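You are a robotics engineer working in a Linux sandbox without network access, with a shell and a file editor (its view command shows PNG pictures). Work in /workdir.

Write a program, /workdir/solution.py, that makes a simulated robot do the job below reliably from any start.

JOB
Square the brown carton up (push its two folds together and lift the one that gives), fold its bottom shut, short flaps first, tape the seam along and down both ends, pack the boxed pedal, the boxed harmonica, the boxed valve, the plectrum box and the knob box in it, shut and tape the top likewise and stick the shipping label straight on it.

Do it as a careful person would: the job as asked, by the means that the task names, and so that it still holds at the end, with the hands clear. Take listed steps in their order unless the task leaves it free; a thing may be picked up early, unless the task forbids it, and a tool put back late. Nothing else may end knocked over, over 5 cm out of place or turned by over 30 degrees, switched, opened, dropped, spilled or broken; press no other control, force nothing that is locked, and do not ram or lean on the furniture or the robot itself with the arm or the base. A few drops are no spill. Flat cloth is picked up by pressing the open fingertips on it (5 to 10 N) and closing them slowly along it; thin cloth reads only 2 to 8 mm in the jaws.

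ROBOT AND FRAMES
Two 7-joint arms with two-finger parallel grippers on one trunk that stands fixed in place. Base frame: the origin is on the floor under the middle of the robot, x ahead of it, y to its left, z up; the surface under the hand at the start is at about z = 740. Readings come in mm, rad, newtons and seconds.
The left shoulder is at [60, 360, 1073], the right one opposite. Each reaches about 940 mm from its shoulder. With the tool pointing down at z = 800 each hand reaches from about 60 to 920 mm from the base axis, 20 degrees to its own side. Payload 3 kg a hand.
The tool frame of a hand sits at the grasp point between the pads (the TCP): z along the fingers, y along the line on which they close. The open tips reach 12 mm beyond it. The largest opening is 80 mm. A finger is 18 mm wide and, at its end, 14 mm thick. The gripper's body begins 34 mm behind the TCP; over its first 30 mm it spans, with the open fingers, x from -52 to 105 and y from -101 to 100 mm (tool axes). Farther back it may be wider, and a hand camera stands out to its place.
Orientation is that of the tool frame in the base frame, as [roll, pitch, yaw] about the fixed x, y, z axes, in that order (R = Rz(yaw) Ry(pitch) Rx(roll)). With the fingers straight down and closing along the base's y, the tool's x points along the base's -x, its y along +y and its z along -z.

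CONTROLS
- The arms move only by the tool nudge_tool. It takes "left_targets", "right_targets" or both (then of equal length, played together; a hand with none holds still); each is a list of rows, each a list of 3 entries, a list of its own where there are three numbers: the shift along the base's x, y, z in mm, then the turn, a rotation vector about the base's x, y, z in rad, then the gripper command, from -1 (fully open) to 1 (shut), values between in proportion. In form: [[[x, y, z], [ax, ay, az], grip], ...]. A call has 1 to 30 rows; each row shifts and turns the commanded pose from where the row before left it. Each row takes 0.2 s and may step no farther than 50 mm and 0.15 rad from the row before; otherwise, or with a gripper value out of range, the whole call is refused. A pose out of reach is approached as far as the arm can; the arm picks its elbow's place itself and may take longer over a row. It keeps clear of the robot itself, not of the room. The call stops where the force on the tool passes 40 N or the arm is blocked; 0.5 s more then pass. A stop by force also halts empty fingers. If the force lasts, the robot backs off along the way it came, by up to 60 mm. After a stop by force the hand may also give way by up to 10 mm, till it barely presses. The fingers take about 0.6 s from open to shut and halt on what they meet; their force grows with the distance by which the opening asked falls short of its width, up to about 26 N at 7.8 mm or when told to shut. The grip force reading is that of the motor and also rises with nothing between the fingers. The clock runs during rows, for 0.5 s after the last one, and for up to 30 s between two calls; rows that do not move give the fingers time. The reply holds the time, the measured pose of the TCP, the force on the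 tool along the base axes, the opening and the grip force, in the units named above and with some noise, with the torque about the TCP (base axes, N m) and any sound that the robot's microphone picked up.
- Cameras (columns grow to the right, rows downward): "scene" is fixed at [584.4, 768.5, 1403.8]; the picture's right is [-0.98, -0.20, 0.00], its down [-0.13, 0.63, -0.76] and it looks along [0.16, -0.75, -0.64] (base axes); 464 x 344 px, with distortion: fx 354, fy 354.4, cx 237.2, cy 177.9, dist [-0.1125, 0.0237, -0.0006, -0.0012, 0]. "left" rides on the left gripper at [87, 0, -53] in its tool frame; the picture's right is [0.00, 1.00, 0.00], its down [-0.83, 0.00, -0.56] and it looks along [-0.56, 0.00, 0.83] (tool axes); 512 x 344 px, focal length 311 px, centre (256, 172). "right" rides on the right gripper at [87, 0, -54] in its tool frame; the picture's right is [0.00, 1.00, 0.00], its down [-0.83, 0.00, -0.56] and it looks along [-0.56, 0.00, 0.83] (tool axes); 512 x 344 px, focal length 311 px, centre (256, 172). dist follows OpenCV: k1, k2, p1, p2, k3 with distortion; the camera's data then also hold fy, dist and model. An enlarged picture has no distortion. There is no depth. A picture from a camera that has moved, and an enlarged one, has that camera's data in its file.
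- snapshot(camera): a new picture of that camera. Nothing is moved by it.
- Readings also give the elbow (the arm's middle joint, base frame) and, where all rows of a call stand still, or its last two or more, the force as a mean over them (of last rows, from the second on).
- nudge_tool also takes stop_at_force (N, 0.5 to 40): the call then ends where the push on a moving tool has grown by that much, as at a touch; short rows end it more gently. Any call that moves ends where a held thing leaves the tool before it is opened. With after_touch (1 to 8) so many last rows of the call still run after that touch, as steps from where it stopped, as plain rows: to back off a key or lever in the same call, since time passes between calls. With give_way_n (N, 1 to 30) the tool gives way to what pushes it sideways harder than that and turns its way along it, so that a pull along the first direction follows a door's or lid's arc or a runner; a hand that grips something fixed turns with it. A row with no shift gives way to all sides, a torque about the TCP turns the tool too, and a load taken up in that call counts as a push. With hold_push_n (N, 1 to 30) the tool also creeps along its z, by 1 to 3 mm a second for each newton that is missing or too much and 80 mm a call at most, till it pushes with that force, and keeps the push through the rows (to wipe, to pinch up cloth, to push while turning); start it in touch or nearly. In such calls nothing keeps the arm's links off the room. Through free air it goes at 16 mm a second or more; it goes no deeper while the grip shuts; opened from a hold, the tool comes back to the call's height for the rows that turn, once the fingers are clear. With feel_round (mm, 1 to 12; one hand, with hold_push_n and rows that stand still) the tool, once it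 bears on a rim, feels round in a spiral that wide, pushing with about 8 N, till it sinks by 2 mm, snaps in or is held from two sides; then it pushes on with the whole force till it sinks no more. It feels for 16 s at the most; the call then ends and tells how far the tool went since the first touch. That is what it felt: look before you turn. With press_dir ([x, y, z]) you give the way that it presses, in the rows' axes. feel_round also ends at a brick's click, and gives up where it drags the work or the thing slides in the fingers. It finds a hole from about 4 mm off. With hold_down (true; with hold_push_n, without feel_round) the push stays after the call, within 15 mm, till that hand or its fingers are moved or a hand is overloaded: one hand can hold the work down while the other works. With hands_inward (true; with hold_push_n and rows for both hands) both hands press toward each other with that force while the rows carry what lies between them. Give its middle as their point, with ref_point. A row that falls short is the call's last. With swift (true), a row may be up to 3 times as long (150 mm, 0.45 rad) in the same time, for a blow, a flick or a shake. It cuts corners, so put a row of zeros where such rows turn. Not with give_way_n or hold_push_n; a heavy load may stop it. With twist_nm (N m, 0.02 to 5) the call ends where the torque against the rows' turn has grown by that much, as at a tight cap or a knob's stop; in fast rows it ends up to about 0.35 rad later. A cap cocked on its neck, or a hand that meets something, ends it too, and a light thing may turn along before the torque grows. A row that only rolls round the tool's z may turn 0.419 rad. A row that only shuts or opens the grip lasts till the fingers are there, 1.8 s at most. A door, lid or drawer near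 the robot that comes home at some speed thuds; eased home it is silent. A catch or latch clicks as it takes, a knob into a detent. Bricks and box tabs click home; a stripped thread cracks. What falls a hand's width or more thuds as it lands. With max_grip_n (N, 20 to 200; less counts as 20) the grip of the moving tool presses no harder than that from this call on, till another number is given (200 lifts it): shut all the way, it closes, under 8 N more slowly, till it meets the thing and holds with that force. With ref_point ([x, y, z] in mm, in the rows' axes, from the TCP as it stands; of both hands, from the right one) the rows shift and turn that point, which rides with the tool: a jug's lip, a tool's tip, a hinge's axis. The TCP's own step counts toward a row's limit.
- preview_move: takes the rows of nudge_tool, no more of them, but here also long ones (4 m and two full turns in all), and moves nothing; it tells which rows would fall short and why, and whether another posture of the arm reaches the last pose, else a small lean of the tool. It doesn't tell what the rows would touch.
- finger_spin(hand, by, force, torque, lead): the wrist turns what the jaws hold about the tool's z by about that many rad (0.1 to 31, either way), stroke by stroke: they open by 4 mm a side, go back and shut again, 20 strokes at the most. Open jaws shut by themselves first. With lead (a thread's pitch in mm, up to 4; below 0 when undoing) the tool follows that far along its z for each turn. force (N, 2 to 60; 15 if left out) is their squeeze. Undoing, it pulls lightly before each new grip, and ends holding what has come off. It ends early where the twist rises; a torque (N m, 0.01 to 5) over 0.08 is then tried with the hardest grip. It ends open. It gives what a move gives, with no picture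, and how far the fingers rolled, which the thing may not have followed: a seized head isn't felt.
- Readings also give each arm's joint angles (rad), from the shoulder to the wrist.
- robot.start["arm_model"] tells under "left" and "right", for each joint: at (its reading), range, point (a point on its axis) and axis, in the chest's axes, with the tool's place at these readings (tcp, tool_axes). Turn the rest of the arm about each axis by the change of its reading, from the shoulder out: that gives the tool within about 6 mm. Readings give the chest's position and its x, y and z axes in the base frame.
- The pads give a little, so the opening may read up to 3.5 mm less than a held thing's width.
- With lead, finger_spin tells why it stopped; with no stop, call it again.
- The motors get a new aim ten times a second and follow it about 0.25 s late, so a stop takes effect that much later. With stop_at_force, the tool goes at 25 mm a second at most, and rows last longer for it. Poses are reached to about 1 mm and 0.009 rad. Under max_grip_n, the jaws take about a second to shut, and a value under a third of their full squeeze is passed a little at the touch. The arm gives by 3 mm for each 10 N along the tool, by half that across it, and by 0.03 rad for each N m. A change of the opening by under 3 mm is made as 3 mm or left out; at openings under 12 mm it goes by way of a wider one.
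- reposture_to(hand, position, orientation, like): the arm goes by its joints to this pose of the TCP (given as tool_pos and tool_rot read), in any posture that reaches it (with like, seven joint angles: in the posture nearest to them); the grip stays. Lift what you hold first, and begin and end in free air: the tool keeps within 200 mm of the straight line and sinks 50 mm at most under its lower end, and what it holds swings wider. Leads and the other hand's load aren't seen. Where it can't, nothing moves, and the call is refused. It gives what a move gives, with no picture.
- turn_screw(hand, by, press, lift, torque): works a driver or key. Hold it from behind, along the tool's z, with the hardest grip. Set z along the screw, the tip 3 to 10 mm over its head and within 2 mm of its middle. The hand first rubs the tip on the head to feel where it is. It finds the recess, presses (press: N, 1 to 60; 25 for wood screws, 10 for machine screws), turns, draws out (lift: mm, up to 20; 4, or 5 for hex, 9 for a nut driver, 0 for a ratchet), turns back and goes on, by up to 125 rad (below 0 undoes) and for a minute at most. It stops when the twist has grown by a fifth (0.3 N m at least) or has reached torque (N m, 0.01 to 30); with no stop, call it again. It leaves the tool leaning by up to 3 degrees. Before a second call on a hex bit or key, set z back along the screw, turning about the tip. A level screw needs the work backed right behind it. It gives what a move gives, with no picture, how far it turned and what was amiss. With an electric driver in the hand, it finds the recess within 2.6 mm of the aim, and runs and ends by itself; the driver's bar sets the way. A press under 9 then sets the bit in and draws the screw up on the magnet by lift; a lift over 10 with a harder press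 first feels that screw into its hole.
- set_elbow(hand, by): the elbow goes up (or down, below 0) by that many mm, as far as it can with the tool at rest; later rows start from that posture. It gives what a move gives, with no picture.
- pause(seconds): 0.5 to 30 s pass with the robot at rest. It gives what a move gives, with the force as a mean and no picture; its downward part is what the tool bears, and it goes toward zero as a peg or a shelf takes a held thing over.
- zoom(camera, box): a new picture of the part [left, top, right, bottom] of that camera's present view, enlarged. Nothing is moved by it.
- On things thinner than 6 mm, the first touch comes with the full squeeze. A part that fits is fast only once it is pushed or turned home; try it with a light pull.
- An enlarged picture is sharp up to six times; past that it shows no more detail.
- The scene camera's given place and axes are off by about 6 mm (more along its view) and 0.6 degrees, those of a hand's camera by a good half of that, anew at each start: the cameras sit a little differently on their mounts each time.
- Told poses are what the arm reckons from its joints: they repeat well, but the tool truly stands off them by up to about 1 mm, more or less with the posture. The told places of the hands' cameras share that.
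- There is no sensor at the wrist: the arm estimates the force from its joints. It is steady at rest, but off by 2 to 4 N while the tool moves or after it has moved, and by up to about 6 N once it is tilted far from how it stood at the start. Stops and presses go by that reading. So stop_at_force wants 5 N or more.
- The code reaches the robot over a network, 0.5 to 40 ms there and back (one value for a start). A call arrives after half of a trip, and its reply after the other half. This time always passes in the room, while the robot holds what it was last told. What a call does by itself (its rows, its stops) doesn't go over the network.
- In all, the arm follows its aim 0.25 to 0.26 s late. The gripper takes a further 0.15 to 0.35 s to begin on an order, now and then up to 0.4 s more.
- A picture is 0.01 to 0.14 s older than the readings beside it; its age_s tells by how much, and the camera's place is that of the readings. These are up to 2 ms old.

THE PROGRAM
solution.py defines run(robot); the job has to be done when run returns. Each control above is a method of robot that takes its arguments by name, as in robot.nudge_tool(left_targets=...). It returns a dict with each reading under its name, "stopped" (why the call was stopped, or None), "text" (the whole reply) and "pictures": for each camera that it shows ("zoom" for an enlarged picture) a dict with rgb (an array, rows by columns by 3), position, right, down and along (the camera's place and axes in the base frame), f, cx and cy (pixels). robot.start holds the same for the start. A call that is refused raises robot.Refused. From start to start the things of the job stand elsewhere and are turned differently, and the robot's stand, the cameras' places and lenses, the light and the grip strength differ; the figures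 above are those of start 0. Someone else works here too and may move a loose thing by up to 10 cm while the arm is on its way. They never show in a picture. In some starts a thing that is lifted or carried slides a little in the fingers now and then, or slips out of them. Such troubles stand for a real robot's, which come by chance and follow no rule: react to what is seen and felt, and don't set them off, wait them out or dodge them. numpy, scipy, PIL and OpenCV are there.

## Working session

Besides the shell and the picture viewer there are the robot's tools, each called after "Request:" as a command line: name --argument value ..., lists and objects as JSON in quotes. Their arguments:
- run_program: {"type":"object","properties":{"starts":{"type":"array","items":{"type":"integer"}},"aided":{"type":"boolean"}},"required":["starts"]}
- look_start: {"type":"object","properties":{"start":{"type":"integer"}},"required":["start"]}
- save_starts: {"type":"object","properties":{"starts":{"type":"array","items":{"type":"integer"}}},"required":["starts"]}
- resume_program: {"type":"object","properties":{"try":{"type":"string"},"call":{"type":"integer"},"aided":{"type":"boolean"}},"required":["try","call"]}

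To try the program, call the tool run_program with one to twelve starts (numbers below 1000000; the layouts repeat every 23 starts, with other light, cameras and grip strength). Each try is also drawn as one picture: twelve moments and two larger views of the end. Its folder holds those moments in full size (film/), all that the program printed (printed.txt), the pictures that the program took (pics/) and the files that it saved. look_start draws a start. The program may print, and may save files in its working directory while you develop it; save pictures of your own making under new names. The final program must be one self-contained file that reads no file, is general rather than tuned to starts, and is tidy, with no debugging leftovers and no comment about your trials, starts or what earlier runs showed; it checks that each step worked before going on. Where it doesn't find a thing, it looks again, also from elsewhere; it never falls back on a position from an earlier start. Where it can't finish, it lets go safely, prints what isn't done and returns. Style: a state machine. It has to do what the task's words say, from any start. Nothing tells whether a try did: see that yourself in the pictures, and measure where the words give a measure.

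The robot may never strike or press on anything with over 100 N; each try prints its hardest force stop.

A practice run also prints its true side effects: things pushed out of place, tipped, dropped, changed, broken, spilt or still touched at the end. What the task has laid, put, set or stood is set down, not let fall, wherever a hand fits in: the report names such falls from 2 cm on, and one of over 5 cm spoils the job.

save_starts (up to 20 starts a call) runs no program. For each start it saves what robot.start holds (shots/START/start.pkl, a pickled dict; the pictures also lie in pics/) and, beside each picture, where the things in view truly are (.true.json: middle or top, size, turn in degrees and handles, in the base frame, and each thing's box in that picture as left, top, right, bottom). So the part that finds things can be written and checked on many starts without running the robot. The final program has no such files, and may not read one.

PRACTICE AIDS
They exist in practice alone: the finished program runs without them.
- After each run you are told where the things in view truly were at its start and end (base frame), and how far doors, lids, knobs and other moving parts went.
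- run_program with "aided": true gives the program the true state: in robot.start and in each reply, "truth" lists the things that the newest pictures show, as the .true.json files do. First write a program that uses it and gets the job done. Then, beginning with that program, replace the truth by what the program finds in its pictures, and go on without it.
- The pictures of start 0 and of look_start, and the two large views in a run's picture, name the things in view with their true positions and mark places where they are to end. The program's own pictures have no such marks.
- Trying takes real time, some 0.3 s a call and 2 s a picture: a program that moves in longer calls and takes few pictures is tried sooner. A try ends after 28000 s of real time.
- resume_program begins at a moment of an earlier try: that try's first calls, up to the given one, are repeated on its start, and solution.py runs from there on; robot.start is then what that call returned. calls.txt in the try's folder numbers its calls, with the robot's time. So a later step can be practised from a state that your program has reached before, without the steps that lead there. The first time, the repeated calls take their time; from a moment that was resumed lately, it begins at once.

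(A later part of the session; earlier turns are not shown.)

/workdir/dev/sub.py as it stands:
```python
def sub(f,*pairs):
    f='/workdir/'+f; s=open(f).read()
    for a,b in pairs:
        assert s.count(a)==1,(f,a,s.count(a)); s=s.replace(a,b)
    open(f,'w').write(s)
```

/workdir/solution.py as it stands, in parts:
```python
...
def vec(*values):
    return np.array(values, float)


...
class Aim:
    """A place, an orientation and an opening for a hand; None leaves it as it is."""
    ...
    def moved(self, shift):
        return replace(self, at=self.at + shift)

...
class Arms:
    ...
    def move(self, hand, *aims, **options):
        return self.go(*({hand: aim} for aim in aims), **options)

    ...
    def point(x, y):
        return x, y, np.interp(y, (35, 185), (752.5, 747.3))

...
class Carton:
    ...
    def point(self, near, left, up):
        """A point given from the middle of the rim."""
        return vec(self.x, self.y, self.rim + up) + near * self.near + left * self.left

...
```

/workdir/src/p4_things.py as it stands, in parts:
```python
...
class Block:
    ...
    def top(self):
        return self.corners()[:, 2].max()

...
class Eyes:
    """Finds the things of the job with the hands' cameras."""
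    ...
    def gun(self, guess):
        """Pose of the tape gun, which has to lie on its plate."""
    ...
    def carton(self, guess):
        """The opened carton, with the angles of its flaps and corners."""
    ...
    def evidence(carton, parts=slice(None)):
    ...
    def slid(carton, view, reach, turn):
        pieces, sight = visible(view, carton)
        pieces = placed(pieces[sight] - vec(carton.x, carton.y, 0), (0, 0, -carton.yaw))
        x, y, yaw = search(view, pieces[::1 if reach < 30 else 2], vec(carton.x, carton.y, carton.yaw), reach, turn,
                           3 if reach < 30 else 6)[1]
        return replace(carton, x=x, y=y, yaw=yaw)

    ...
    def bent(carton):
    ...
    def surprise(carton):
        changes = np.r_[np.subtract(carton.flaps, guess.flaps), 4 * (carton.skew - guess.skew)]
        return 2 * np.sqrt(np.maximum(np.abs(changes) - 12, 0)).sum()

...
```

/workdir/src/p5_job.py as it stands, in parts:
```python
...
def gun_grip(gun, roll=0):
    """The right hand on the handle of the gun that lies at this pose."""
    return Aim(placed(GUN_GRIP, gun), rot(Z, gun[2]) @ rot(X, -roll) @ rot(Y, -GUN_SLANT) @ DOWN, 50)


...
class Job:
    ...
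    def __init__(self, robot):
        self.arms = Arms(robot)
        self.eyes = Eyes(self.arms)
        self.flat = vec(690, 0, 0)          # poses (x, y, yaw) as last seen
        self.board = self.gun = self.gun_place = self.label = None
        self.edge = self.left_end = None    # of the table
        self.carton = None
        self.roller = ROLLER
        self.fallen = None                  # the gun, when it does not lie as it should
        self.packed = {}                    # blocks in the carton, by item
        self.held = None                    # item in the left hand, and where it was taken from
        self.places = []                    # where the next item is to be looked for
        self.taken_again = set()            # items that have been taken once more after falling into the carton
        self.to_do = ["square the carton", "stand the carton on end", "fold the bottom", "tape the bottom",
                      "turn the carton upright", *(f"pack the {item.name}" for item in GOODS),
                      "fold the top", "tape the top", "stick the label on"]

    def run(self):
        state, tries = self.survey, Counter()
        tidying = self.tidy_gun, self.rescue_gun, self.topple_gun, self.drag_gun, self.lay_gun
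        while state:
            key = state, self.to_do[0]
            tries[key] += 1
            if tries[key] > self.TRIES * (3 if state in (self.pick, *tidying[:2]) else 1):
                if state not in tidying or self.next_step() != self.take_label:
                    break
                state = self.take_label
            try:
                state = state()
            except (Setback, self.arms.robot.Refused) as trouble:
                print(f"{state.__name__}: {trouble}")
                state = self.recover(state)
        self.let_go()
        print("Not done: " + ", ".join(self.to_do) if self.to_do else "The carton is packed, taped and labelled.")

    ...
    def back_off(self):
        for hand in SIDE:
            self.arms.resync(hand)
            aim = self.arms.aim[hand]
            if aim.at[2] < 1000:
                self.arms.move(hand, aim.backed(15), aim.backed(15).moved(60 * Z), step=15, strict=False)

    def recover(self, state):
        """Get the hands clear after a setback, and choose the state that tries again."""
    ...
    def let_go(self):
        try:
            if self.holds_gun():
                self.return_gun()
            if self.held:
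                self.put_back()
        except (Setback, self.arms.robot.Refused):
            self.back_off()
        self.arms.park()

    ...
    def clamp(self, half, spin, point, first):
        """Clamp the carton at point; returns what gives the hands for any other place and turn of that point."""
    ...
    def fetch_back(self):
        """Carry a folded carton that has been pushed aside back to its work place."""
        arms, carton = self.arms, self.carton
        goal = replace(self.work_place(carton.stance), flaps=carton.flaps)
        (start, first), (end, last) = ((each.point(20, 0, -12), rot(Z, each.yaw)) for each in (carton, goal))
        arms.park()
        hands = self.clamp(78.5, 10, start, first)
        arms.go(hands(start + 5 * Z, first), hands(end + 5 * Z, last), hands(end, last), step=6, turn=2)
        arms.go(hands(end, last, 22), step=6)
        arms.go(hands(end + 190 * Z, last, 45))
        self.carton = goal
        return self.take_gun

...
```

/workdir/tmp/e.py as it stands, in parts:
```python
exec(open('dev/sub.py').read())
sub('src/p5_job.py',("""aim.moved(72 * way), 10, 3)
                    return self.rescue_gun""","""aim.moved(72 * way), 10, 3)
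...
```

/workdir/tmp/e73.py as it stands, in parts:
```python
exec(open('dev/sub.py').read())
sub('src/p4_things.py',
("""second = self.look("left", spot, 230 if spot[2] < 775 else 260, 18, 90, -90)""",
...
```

```bash
cd /workdir; for s in 51 24 33; do echo == $s; grep "^soft\|^press" runs/077_start$s/log.txt; grep -v "take_label:9[0-9]* nud l\|survey" runs/077_start$s/trace.txt | sed 's/ q\[[^]]*\]//g' | tail -n +6 | cut -c1-150 | awk 'NR>0' | tail -28; done | cut -c1-130
```

```text
== 51
soft [631.0, -31.0, 752.0] -97.0
41 78s take_label:950 nud r[ 686 -420  967] F[ 0  2 -1] o0.3 g19 
42 79s take_label:951 nud r[ 686 -420  967] F[ 0  2 -1] o0.3 g20 
44 83s None nud l[733 169 776] F[-1 -1 -1] o0.0 g14 
45 84s None nud l[733 170 763] F[-2 -1  0] o0.0 g14 stopped in row 7 (left hand): the force on the tool changed by as much as was 
46 86s None nud l[733 170 762] F[-10   0  25] o0.0 g14 
47 89s None nud r[ 686 -420  967] F[0 2 1] o0.3 g21 
48 90s None rep l[734 170 762] F[-7 -2 24] o0.0 g13 r[ 560 -172 1021] F[0 2 0] o0.3 g20 
49 92s None nud r[577 -22 896] F[0 2 0] o0.3 g20 
50 95s None nud r[616 -27 851] F[0 3 0] o0.3 g20 
51 99s None nud r[598 -25 786] F[0 0 1] o0.3 g20 
52 100s None pau l[735 170 762] F[-6 -1 24] o0.0 g14 r[598 -25 786] F[0 0 1] o0.3 g20 
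53 102s None nud r[597 -25 786] F[0 3 0] o14.4 g0 
54 104s None nud r[568 -21 800] F[0 3 0] o14.4 g0 
55 107s None nud r[524 -16 852] F[ 1  2 -1] o14.4 g0 
56 108s None nud r[523 -16 962] F[ 0  2 -1] o14.4 g0 
57 110s None nud r[523 -16 962] F[ 0  2 -1] o14.4 g0 
== 24
soft [543.0, -72.0, 914.0] -97.0
press [635.0, -84.0, 752.0] -98.0
40 76s take_label:950 nud r[ 683 -520  968] F[-2  2  0] o0.5 g30 
41 78s take_label:951 nud r[ 683 -520  968] F[-2  2  0] o0.5 g30 
43 81s None nud l[698 117 776] F[1 2 0] o0.0 g23 
44 83s None nud l[698 117 763] F[0 1 2] o0.0 g24 stopped in row 7 (left hand): the force on the tool changed by as much as was ask
45 85s None nud l[698 116 762] F[-6  3 25] o0.0 g24 
46 87s None nud r[ 682 -520  968] F[-2  1  1] o0.5 g30 
47 90s None rep l[699 116 762] F[-4  3 24] o0.0 g23 r[ 561 -223 1020] F[-2  1  0] o0.5 g30 
48 92s None nud r[579 -73 896] F[-2  1  0] o0.5 g30 
49 95s None nud r[617 -78 852] F[-1  1  0] o0.5 g30 
50 99s None nud r[598 -76 788] F[-2  1  1] o0.5 g30 
51 100s None pau l[700 116 762] F[-3  2 24] o0.0 g23 r[598 -76 788] F[-2  1  1] o0.5 g30 
52 102s None nud r[599 -76 787] F[-2  1  1] o14.3 g0 
53 104s None nud r[570 -72 801] F[-1  1 -1] o14.3 g0 
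54 107s None nud r[525 -66 852] F[-2  1 -1] o14.3 g0 
55 108s None nud r[525 -68 962] F[-3  0  0] o14.3 g0 
56 110s None nud r[525 -67 962] F[-3  0  0] o14.3 g0 
59 112s None nud r[524 -66 962] F[-3  0  0] o0.5 g29 
60 114s None rep l[700 116 762] F[-2  2 24] o0.0 g24 r[ 561 -222 1020] F[-2  1 -1] o0.5 g29 
61 116s None nud r[579 -75 897] F[-2  0  0] o0.5 g29 
62 119s None nud r[617 -80 853] F[-3  2  0] o0.5 g29 
63 123s None nud r[599 -77 788] F[-1  1  0] o0.5 g29 
64 125s None nud r[599 -78 780] F[-1  1  3] o0.5 g29 stopped in row 9 (right hand): the force on the tool changed by as much as wa
65 127s None pau l[700 116 762] F[-2  2 25] o0.0 g23 r[599 -78 780] F[0 1 3] o0.5 g29 
66 128s None nud r[598 -76 781] F[-1  1  0] o14.3 g0 
67 131s None nud r[569 -72 800] F[-2  0  0] o14.3 g0 
68 133s None nud r[524 -67 852] F[-3  1 -1] o14.3 g0 
69 135s None nud r[524 -67 962] F[-2  0 -1] o14.3 g0 
70 136s None nud r[524 -67 962] F[-2  0 -1] o14.3 g0 
== 33
soft [513.0, -44.0, 908.0] -116.0
press [539.0, -53.0, 909.0] -105.0
40 78s take_label:950 nud r[ 628 -446  966] F[ 1  1 -2] o0.3 g25 
41 80s take_label:951 nud r[ 628 -446  966] F[ 0  1 -2] o0.3 g25 
43 84s None nud l[641 151 777] F[ 2 -2  2] o0.0 g20 
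44 84s None nud l[641 151 776] F[ 0 -2  3] o0.0 g19 stopped in row 3 (left hand): the force on the tool changed by as much as was 
45 86s None nud l[643 152 770] F[-4  0 22] o0.0 g20 
46 88s None nud r[ 627 -447  966] F[ 1  1 -2] o0.3 g25 
47 91s None rep l[643 152 769] F[-4 -3 25] o0.0 g20 r[ 558 -190 1021] F[ 1  0 -2] o0.3 g25 
48 93s None nud r[577 -40 896] F[ 2  0 -2] o0.3 g25 
49 95s None nud r[615 -45 852] F[ 2  1 -1] o0.3 g25 
50 100s None nud r[596 -43 786] F[ 3  1 -2] o0.3 g25 
51 101s None pau l[644 152 770] F[-2 -2 24] o0.0 g20 r[596 -43 786] F[ 3  1 -2] o0.3 g24 
52 103s None nud r[597 -42 786] F[ 1  1 -1] o14.5 g0 
53 105s None nud r[568 -40 800] F[ 1  0 -1] o14.5 g0 
54 108s None nud r[523 -34 852] F[ 1  1 -2] o14.2 g0 
55 110s None nud r[523 -34 962] F[ 1  0 -4] o14.2 g0 
56 111s None nud r[522 -34 962] F[ 1  0 -4] o14.2 g0 
59 113s None nud r[523 -34 962] F[ 1  0 -5] o0.3 g25 
60 115s None rep l[644 152 769] F[-2 -1 25] o0.0 g19 r[ 559 -188 1020] F[ 3  0 -1] o0.3 g26 
61 118s None nud r[576 -42 897] F[ 2  0 -1] o0.3 g24 
62 120s None nud r[614 -47 853] F[1 0 0] o0.3 g24 
63 124s None nud r[596 -44 788] F[ 2  0 -1] o0.3 g24 
64 126s None nud r[597 -44 787] F[2 0 0] o0.3 g25 stopped in row 6 (right hand): the force on the tool changed by as much as was a
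65 128s None pau l[644 152 769] F[-2 -2 25] o0.0 g19 r[595 -45 787] F[ 3 -1  1] o0.3 g25 
66 129s None nud r[594 -43 781] F[ 1  0 -2] o14.2 g0 
67 132s None nud r[566 -40 800] F[ 1  1 -2] o14.2 g0 
68 134s None nud r[521 -34 852] F[ 1  1 -2] o14.2 g0 
69 136s None nud r[520 -34 962] F[ 2  1 -2] o14.2 g0 
70 137s None nud r[520 -34 961] F[ 1  1 -2] o14.2 g0 
```

```bash
cd /workdir; cat dev/dry.py | cut -c1-220; cat dev/dry2.py | cut -c1-200 | head -30
```

```text
"""dry run of src/ on layouts: python3 dev/dry.py 0 3 12"""
import os, sys, pickle, glob, builtins
sys.path.insert(0,'/workdir/dev'); import kin
for f in sorted(glob.glob('/workdir/src/p*.py')): exec(compile(open(f).read(),f,'exec'))
L=pickle.load(open('/workdir/dev/layouts.pkl','rb'))
class Fake:
    class Refused(Exception): pass
    def __init__(s, st, T, edge):
        s.start=st; s.q={h:np.array(st[h+'_joint angles']) for h in SIDE}; s.n=s.t=s.pics=0; s.T=T; s.edge=edge; s.state=''; s.worst={}
        s.cmd={h:kin.fk(h,s.q[h])[:2] for h in SIDE}; s.open={h:80 for h in SIDE}; s.width={h:0 for h in SIDE}; s.gone=set()
    def rep(s, stopped=None):
        s.n+=1; r=dict(time_s=s.t,stopped=stopped,text='heard: snap'); d=abs(s.cmd['left'][0][1]-s.cmd['right'][0][1])/2
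        for h in SIDE:
            p,R=s.cmd[h]; f=max(0,(135 if s.state=='stand' else 100)-d)*SIDE[h]*(s.state in('stand','turn_upright'))
            r.update({h+'_tool_pos':p.tolist(),h+'_tool_rot':Rotation.from_matrix(R).as_euler('xyz').tolist(),h+'_force':[0,f,0],h+'_wrist_torque':[0.1,0.1,0],h+'_opening':max(s.open[h],s.width[h]) if s.open[h]<1 else s.
        return r
    def flag(s,k,bad,msg):
        fr=sys._getframe(2)
        while fr and (not fr.f_code.co_filename.endswith(('p5_job.py','p4_things.py')) or fr.f_code.co_name in('look','snap')): fr=fr.f_back
        k=(s.state,k)
        if bad>0 and bad>s.worst.get(k,(0,))[0]: s.worst[k]=(bad,'%s:%d %s'%(fr.f_code.co_name,fr.f_lineno,msg))
    def boxes(s):
        B=[('table',vec(s.edge+400,0,700),0,(800,3000,80)),*[('poster',vec(s.edge+475+.57*k,215+s.sy,750+k),0,(100,430,20)) for k in range(0,260,20)],('Lbench',vec(s.edge+225+300,450+s.sy+300,678),0,(600,600,400)),('Rben
        for n,t in s.T.items():
            if n in s.gone: continue
            if 'box' in n or n in('goods board','label feeder'): B.append((n,vec(*t['centre']),t['yaw'],t['size']))
        if 'gun' not in s.gone:
            g=s.gun; B+=[('roll',placed(vec(0,0,767),g),g[2]+a,(108,40,54)) for a in(0,45,90,135)]+[('handle',placed(vec(-120,-27,769),g),g[2],(135,22,32)),('nose',placed(vec(70,-45,767),g),g[2],(100,55,54))]
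        return B
    def nudge_tool(s,left_targets=None,right_targets=None,**kw):
        B=s.boxes()
        for i in range(len(left_targets or right_targets)):
            for h,rows in(('left',left_targets),('right',right_targets)):
                if not rows: continue
                d,rv,g=rows[i]; assert np.linalg.norm(d)<=50 and np.linalg.norm(rv)<=.15,(s.state,d,rv)
                p,R=s.cmd[h]; s.cmd[h]=(p+d,Rotation.from_rotvec(rv).as_matrix()@R); s.open[h]=40*(1-g)
                s.q[h],e,a=kin.ik(h,*s.cmd[h],s.q[h]); pt=kin.fk(h,s.q[h])[3]; sw=np.linalg.norm(pt[4]-pt[0])
                lo,hi=np.array(kin._M[h]['range']).T; m=np.minimum(s.q[h]-lo,hi-s.q[h])
                s.flag(h,max(e-1,a-1,(sw-705)/5,(.05-m.min())*20),'%s %s err %.0f/%.0f SW %.0f j%d %.2f'%(h[0],s.cmd[h][0].round(),e,a,sw,m.argmin()+1,m.min()))
            c={h:kin.cloud(h,s.q[h],s.open[h]) for h in SIDE}
            if math.dist(s.cmd['left'][0],s.cmd['right'][0])<450:
                g=kin.gap(c['left'],c['right']); w=kin.which(c['left'],c['right']) if g<42 else ''; s.flag('gap',(9 if set(w.split('/'))<={'body','finger'} else 42)-g,'hands %.0f %s'%(g,w))
            if 'gun' in s.gone:
                c['gun']=kin.gun_cloud(*s.cmd['right']); g=kin.gap(c['left'],c['gun']); s.flag('gungap',15-g,'left-gun %.0f'%g)
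            for h,(P,r) in c.items():
                if (P[:,2]-r).min()>900 and P[:,0].max()<s.edge+370: continue
                if h!='gun': k=np.r_[np.arange(len(kin._BODY)),np.arange(len(P)-21,len(P))]; P,r=P[k],r[k]
                for n,cen,yaw,size in B:
                    if h=='gun' and n=='table': continue
                    d=np.abs((P-cen)@rot(Z,yaw))-vec(*size)/2; d=(np.linalg.norm(np.maximum(d,0),axis=1)+np.minimum(d.max(1),0)-r); s.flag(h+n,(20 if 'bench' in n else 3)-d.min(),'%s-%s %.0f'%(h,n,d.min()))
        s.t+=.5+.2*len(left_targets or right_targets)
        if s.state in os.environ.get('Q','').split(): print(s.state,*['%s %s %s'%(h[0],s.cmd[h][0].round(),s.q[h].round(1)) for h,rows in(('left',left_targets),('right',right_targets)) if rows])
        if s.state==os.environ.get('END'): sys.exit()
        return s.rep('as was asked' if 'stop_at_force' in kw and s.state in('align','overbend') else None)
    def reposture_to(s,hand,position,orientation,like=None):
        s.cmd[hand]=(np.array(position),Rotation.from_euler('xyz',orientation).as_matrix()); s.q[hand],e,a=kin.ik(hand,*s.cmd[hand],like,it=100); s.rp=getattr(s,'rp',0)+1; return s.rep()
    def set_elbow(s,hand,by): return s.rep()
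    def pause(s,seconds): s.t+=seconds; return s.rep()
class Done(Exception): pass
class Stub(Eyes):
    def snap(s,hand): s.arms.robot.pics+=1
    def look(s,*a):
        Eyes.look(s,*a); s.left-=1
        if s.left==0: raise Done
    def upto(s,n,name,*a):
        s.left=n
        try: getattr(Eyes,name)(s,*a)
        except Done: pass
        s.left=-1
    def flat(s,guess):
        s.upto(1,'flat',guess); r=s.arms.robot; c=r.T['brown carton']
        return (guess if getattr(r,'aligned',0) else vec(*placed(vec(0,-75,0),(*c['centre'][:2],c['yaw']+90))[:2],c['yaw']+90))
    def calibrate(s,hand,flat): s.upto(3,'calibrate',hand,flat); return flat
    def board(s,flat): s.upto(1,'board',flat); g=s.arms.robot.T['goods board']; return vec(*g['centre'][:2],wrapped(g['yaw']+90,180)),vec(s.arms.robot.edge,440+s.arms.robot.sy,0)
    def gun(s,guess): s.upto(1,'gun',guess); return s.arms.robot.gun
    def label(s,guess,d): s.upto(1,'label',guess,d); g=s.arms.robot.T['shipping label']; return vec(*g['centre'][:2],g['yaw']+90)
    def label_lies_at(s,pose): return False
    def gun_lies_at(s,pose): s.arms.robot.width['right']=21.8; return True
    def lies_at(s,item,block): s.arms.robot.width['left']=sys._getframe(1).f_locals['width']; return True
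    def carton(s,guess): s.upto(2,'carton',guess); s.arms.robot.width['left']=3; return guess
    def stuck_label(s,c): s.upto(1,'stuck_label',c); return vec(*c.point(0,36,0)[:2],c.yaw)
    def tape_cover(s,c): s.upto(2,'tape_cover',c); return 1,1,1
    def goods(s,item,places):
        r=s.arms.robot; g=r.T[item.name]; b=r.put[item.name] if item.name in r.gone else Block(vec(*g['centre']),rot(Z,g['yaw']),item.size)
        s.upto(1,'goods',item,places); Eyes.look(s,'left',b.centre,230 if b.centre[2]<775 else 260,18,90,-90); return b
class J(Job):
    def feel(s,aim_at,values,normal,force):
        v=8.8 if normal[2]>.9 else -112 if force==7 else 119; s.arms.move('right',aim_at(values[0]),aim_at(v)); s.arms.robot.n+=6; return v
    def grasp_gun(s,grip): Job.grasp_gun(s,grip); s.arms.robot.gone.add('gun')
    def release_gun(s,grip): Job.release_gun(s,grip); r=s.arms.robot; r.gone.discard('gun'); r.gun=s.gun
    def stow(s):
        item,block,grip,w=s.held; r=s.arms.robot; r.gone.add(item.name); (n,l),bed,_=s.resting_place(item,(w,block.size[0]+block.size[1]-w,block.size[2]))
        r.put[item.name]=Block(s.carton.point(n,l,bed+item.size[2]/2-s.carton.rim),rot(Z,s.carton.yaw+90*(w==item.size[1])),item.size); r.log.append('%d,%d'%(n,l)); return Job.stow(s)
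for a in sys.argv[1:]:
    i=int(a); T=dict(L[i]); st=pickle.load(open(f'/workdir/shots/{i}/start.pkl','rb')); lab=T['shipping label']
    T.setdefault('red tape gun',dict(centre=[700,lab['centre'][1]+165],yaw=0)); v=T['boxed valve']; p=T['boxed pedal']; d=unit(vec(*v['centre'][:2])-p['centre'][:2])
    T.setdefault('goods board',dict(centre=[*(vec(*p['centre'][:2])+110*d),744],yaw=v['yaw'],size=[170,310,9]))
    T['label feeder']=dict(centre=placed(vec(26,0,777.5),(*lab['centre'][:2],lab['yaw']+90)),yaw=lab['yaw'],size=[120,118,75])
    edge=560 if max(T['brown carton']['centre'][0],T['red tape gun']['centre'][0])>738 else 510
    r=Fake(st,T,edge); g=T['red tape gun']; r.gun=vec(*placed(vec(35,11,0),(*g['centre'][:2],g['yaw']))[:2],g['yaw']); r.put={}; r.log=[]; r.sy=[0,-1,-1,0,2,0,-1,-1,0,2,0,1,-2,-1,0,0,-2,-1,0,1,-1,-2,0][i]*50
    j=J(r); j.eyes=Stub(j.arms); state=j.survey; k=0
    while state and k<70:
        r.state=state.__name__; k+=1; r.log+=[r.state] if r.state in('align',) else []; g0=r.gun; state=state()
        if r.state=='align': r.aligned=1
        if r.gun is not g0 and r.state=='tidy_gun': r.log.append('shift%s'%(r.gun-g0).round())
    print('==',i,'edge',edge,'calls',r.n,'pics',r.pics,'t %.0f'%r.t,'rep',getattr(r,'rp',0),'flat',j.flat.round(),*r.log,j.to_do or '')
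    for (s_,k_),(b,m) in r.worst.items(): print('   ',s_,m)
"""dry run of the gun rescue on random fallen poses"""
import sys; N=sys.argv[1:]; sys.argv=sys.argv[:1]
src=open('/workdir/dev/dry.py').read(); exec(src[:src.index('for a in sys.argv')])
body=src[src.index('    i=int(a)'):src.index("    j=J(r)")]
import textwrap, time
rng=np.random.default_rng(int(N[0]))
for trial in range(int(N[1])):
    a=rng.integers(23); exec(textwrap.dedent(body)); j=J(r); j.eyes=Stub(j.arms); r.state='survey'; j.survey(); r.worst={}; r.gone.add('gunX')
    j.carton=replace(j.work_place(rng.choice(['upright','bottom up'])),flaps=AJAR)
    while 1:
        rest=rng.choice(list(GUN_RESTS),p=[0,0,.5,.5]); ax,h=GUN_RESTS[rest]
        g=Block(vec(rng.uniform(edge+60,800),j.carton.y-rng.uniform(110,220),h),rot(Z,rng.uniform(-35,25))@ax,(110,110,54))
        if j.gap(g.placed(GUN_SHAPE)*vec(1,1,0)+770*Z)>0: break
    Fake.boxes=(lambda old: lambda s:[b for b in old(s) if b[0] not in('roll','handle','nose')])(Fake.boxes)
    cur=[g]; j.eyes.fallen_gun=lambda p: cur[0]; log=[]; state=j.rescue_gun; t0=time.time()
    print('==',a,j.carton.stance,'home',j.gun_place.round(),'carton y %.0f'%j.carton.y,rest,g.centre.round(),'yaw %.0f'%math.degrees(math.atan2(g.axes[1,0],g.axes[0,0])),end=': ')
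    try:
        for k in range(14):
            r.state=state.__name__; r.width['right']=22 if r.state=='lay_gun' else 0; g=cur[0]
            if r.state=='tidy_gun': break
            if r.state=='drag_gun':
                mv=[]; j.can_slide=lambda p,pv,m:(mv.append(m),Job.can_slide(j,p,pv,m))[1]; nt=r.nudge_tool; r.nudge_tool=lambda **kw:{**nt(**kw),**({'stopped':'as was asked'} if 'stop_at_force' in kw
            if r.state=='topple_gun': sh=[]; j.arms.drag=lambda h,a,b,*k:(sh.append(b.at-a.at),Arms.drag(j.arms,h,a,b,*k)); nt=r.nudge_tool; r.nudge_tool=lambda **kw:{**nt(**kw),**({'stopped':'as was 
            state=state()
            if r.state=='drag_gun': del r.nudge_tool; m=mv[-1]; cur[0]=replace(g,centre=g.centre+m*vec(1,1,0),axes=rot(Z,m[2])@g.axes); print('drag',m,end=' ')
            if r.state=='topple_gun':
                del r.nudge_tool; w=unit(sh[0]); ax=rot(np.cross(Z,w),90)@g.axes; cur[0]=replace(g,centre=(g.centre+85*w)*vec(1,1,0)+767*Z,axes=ax); print('topple to','A' if ax[2,2]>0 else 'B',end=' '
            if r.state=='lay_gun': print('lay',end=' ')
    except Setback as e: print('SETBACK',e,end='')
    print('%.0fs'%(time.time()-t0))
```

```bash
cd /workdir; python3 - <<'EOF'
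exec(open('dev/sub.py').read())
sub('src/p5_job.py',("each.point(20, 0, -12)","each.point(20, 0, -7)"),("self.clamp(78.5, 10, start, first)","self.clamp(78.5, 0, start, first)"))
EOF
PUSH=1 python3 dev/dry.py 4 | cut -c1-150; python3 dev/b.py final; python3 - <<'EOF'
import ast,re,collections
s=open('/workdir/solution.py').read(); t=ast.parse(s)
words=collections.Counter(re.findall(r'[A-Za-z_]\w*',s))
names=[n.name for n in ast.walk(t) if isinstance(n,(ast.FunctionDef,ast.ClassDef))]+[x.id for n in t.body if isinstance(n,ast.Assign) for tg in n.targets for x in ast.walk(tg) if isinstance(x,ast.Name)]+[a.asname or a.name for n in t.body if isinstance(n,(ast.Import,ast.ImportFrom)) for a in n.names]
print([n for n in names if words[n]<2])
for f in ast.walk(t):
    if isinstance(f,ast.FunctionDef):
        st={x.id for x in ast.walk(f) if isinstance(x,ast.Name) and isinstance(x.ctx,ast.Store)}|{a.arg for a in f.args.args}; ld={x.id for x in ast.walk(f) if isinstance(x,ast.Name) and isinstance(x.ctx,ast.Load)}
        if st-ld-{'_','self'}: print(f.name,st-ld-{'_','self'})
EOF
awk 'length>126{print FNR": "$0}' solution.py; grep -n "#" solution.py | grep -v "# ---" | cut -c1-170
```

```text
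== 4 edge 510 calls 485 pics 105 t 1214 rep 11 flat [665.  76.   0.] align align shift[ 0. 20.  0.] -3,10 -17,10 15,10 -2,-12 -2,33 
    overbend overbend:295 l [547. 110. 738.] err 3/1 SW 421 j5 0.00
    overbend overbend:295 left-table 1
    tidy_gun grasp_gun:540 right-handle 3
    tape tape:643 hands 17 wrist/body
    tape tape:649 r [365.  74. 983.] err 40/14 SW 322 j2 0.00
    fetch_back clamp:320 right-roll 1
[]
952:     carton = max((bent(slid(guess, view, reach, turn)) for view in views), key=lambda trial: evidence(trial) - surprise(trial))
1575:                 self.arms.move("right", *(replace(gun_grip(pose, roll), opening=0).moved(15 * Z) for pose in (self.gun, goal)),
1649:         arms.move("left", Aim(carton.point(60, 130, 80)), Aim(carton.point(-20, 130, 70), pointing(-carton.left, 38, carton.left), 0),
1659:         arms.move("right", gun(near + 6, -74, 15), gun(near + 10, -74, 40), gun(near + 25, -74, 48), gun(205, -72, 48), step=5, turn=3)
1814:         levels = [np.where(block.hides(spots * vec(1, 1, 0), spots + 100 * Z), block.top(), 0) for block in self.packed.values()]
1853:         self.arms.move("left", grip.backed(45), replace(lid, opening=grip.opening).moved(35 * Z), lid.moved(25 * Z), step=10, wait=4)
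1968:         arms.reposture("right", laying(45, 1010 - carton.rim, 50).moved(-150 * carton.left), vec(0, 0.3, 0.5, 2, -1.4, 0.7, 0.2))
29:DOWN = np.diag([-1.0, 1.0, -1.0])       # tool pointing down, its camera toward the robot
82:        self.clear = np.zeros(red.shape, np.float32)       # what the open fingers leave free
190:# Points on the outside of a gripper's body, its camera and its wrist, in the tool's frame.
454:# How the gun can rest: its axes and the height of its roll's middle. It belongs on its plate.
460:GUN_GRIP = vec(-69, -26.7, 770)        # with a finger against the roll, which keeps the gun from twisting
461:GUN_SLANT = 17.4                        # of the fingers on the handle, so that its tail rests on the hand
462:ROLLER = vec(-167.9, -33.3, 53.3)       # middle of the gun's roller, in the frame of the tool that holds it
464:FLOOR_LEVEL = 743.5                     # in the middle of the upright carton
465:BENCH_LEVEL = 880.0                     # of the benches at both ends of the table
467:LABEL_ASIDE = 36.0                      # of the stuck label's middle from the seam
468:SHUT = (90, 90, 90, 90)                 # angles of the flaps under the tape
469:AJAR = (90, 90, 45, 45)                 # and as they spring back without it
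472:# Logarithms of red / green and green / blue, less those of the carton.
489:# The goods are stacked in the middle, where the hand fits in and no flap sweeps. For each: how far it lies
490:# toward the near end from the pedal, how far to the left of the seam, and how high it may reach.
668:        thin = 3 if colour == "orange" else 2       # red beside yellow blurs into a line of orange
728:            warmth = cv2.blur(view.channels[..., 1:].sum(-1), (5, 5))       # the table is browner than the floor
806:        if min(guess.flaps[2:]) > 30:       # the long flaps are folded, and the tape may or may not hold them
916:        for view in views[carton.stance == "lying":]:       # from above, a lying carton shows little of its walls
1057:            tips = np.abs(axes[2]) @ (9, opening / 2 + 14, 12)      # how far the open fingers reach under the TCP
1095:        self.flat = vec(690, 0, 0)          # poses (x, y, yaw) as last seen
1097:        self.edge = self.left_end = None    # of the table
1100:        self.fallen = None                  # the gun, when it does not lie as it should
1101:        self.packed = {}                    # blocks in the carton, by item
1102:        self.held = None                    # item in the left hand, and where it was taken from
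1103:        self.places = []                    # where the next item is to be looked for
1104:        self.taken_again = set()            # items that have been taken once more after falling into the carton
1425:        if max(carton.flaps[2:]) > 25:      # they are being folded, and no longer let the fingers in
1626:        slit = 37.5 * (sind(carton.flaps[3]) - sind(carton.flaps[2]))      # midway between the flaps' edges
1645:        if forearm_roll < 1:        # with the elbow this low, the wrist would wind up to its stop along the seam
1779:        camera = np.sign(grip.axes[:, 0] @ way) * np.sign(gun.axes[2, 2]) * ahead      # the hub is to face ahead
1916:        if item is VALVE and beside > bed + 10:     # slide it onto the pedal, with the harmonica before it
1929:        with contextlib.suppress(Setback):      # others may hide it
```

```bash
cd /workdir; python3 - <<'EOF'
exec(open('dev/sub.py').read())
sub('src/p4_things.py',
("    carton = max((bent(slid(guess, view, reach, turn)) for view in views), key=lambda trial: evidence(trial) - surprise(trial))\n",
 "    carton = max((bent(slid(guess, view, reach, turn)) for view in views),\n                 key=lambda trial: evidence(trial) - surprise(trial))\n"))
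sub('src/p5_job.py',
('''                self.arms.move("right", *(replace(gun_grip(pose, roll), opening=0).moved(15 * Z) for pose in (self.gun, goal)),
                               step=15, turn=4)
''','''                way = (replace(gun_grip(pose, roll), opening=0).moved(15 * Z) for pose in (self.gun, goal))
                self.arms.move("right", *way, step=15, turn=4)
'''),
('''Aim(carton.point(60, 130, 80)), Aim(carton.point(-20, 130, 70)''','''Aim(carton.point(60, 130, 80)),
                  Aim(carton.point(-20, 130, 70)'''),
('''gun(near + 25, -74, 48), gun(205, -72, 48), step=5, turn=3)''','''gun(near + 25, -74, 48),
                  gun(205, -72, 48), step=5, turn=3)'''),
('''block.top(), 0) for block in self.packed.values()]
        return grid''','''block.top(), 0)
                  for block in self.packed.values()]
        return grid'''),
('''.moved(35 * Z), lid.moved(25 * Z), step=10, wait=4)''','''.moved(35 * Z), lid.moved(25 * Z),
                       step=10, wait=4)'''),
('''.moved(-150 * carton.left), vec(0, 0.3''','''.moved(-150 * carton.left),
                       vec(0, 0.3'''),
('''        self.eyes = Eyes(self.arms)
''','''        self.eyes = Eyes(self.arms)
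        self.troubles = Setback, robot.Refused, ValueError, cv2.error       # the last two: nothing fits a picture
'''),
('''            except (Setback, self.arms.robot.Refused) as trouble:
                print(f"{state.__name__}: {trouble}")
                state = self.recover(state)
        self.let_go()
''','''            except self.troubles as trouble:
                print(f"{state.__name__}: {trouble}")
                with contextlib.suppress(*self.troubles):
                    state = self.recover(state)
        with contextlib.suppress(*self.troubles):
            self.let_go()
'''),
('''        except (Setback, self.arms.robot.Refused):
            self.back_off()''','''        except self.troubles:
            self.back_off()'''))
EOF
python3 dev/dry.py 7 | head -1; python3 dev/b.py final; cp -r src src_078; awk 'length>126' solution.py | wc -l
```

```text
== 7 edge 510 calls 462 pics 101 t 1155 rep 10 flat [665. -71.   0.] align align shift[0. 8. 0.] -3,10 -17,10 15,10 -2,-12 -2,33 
0
```

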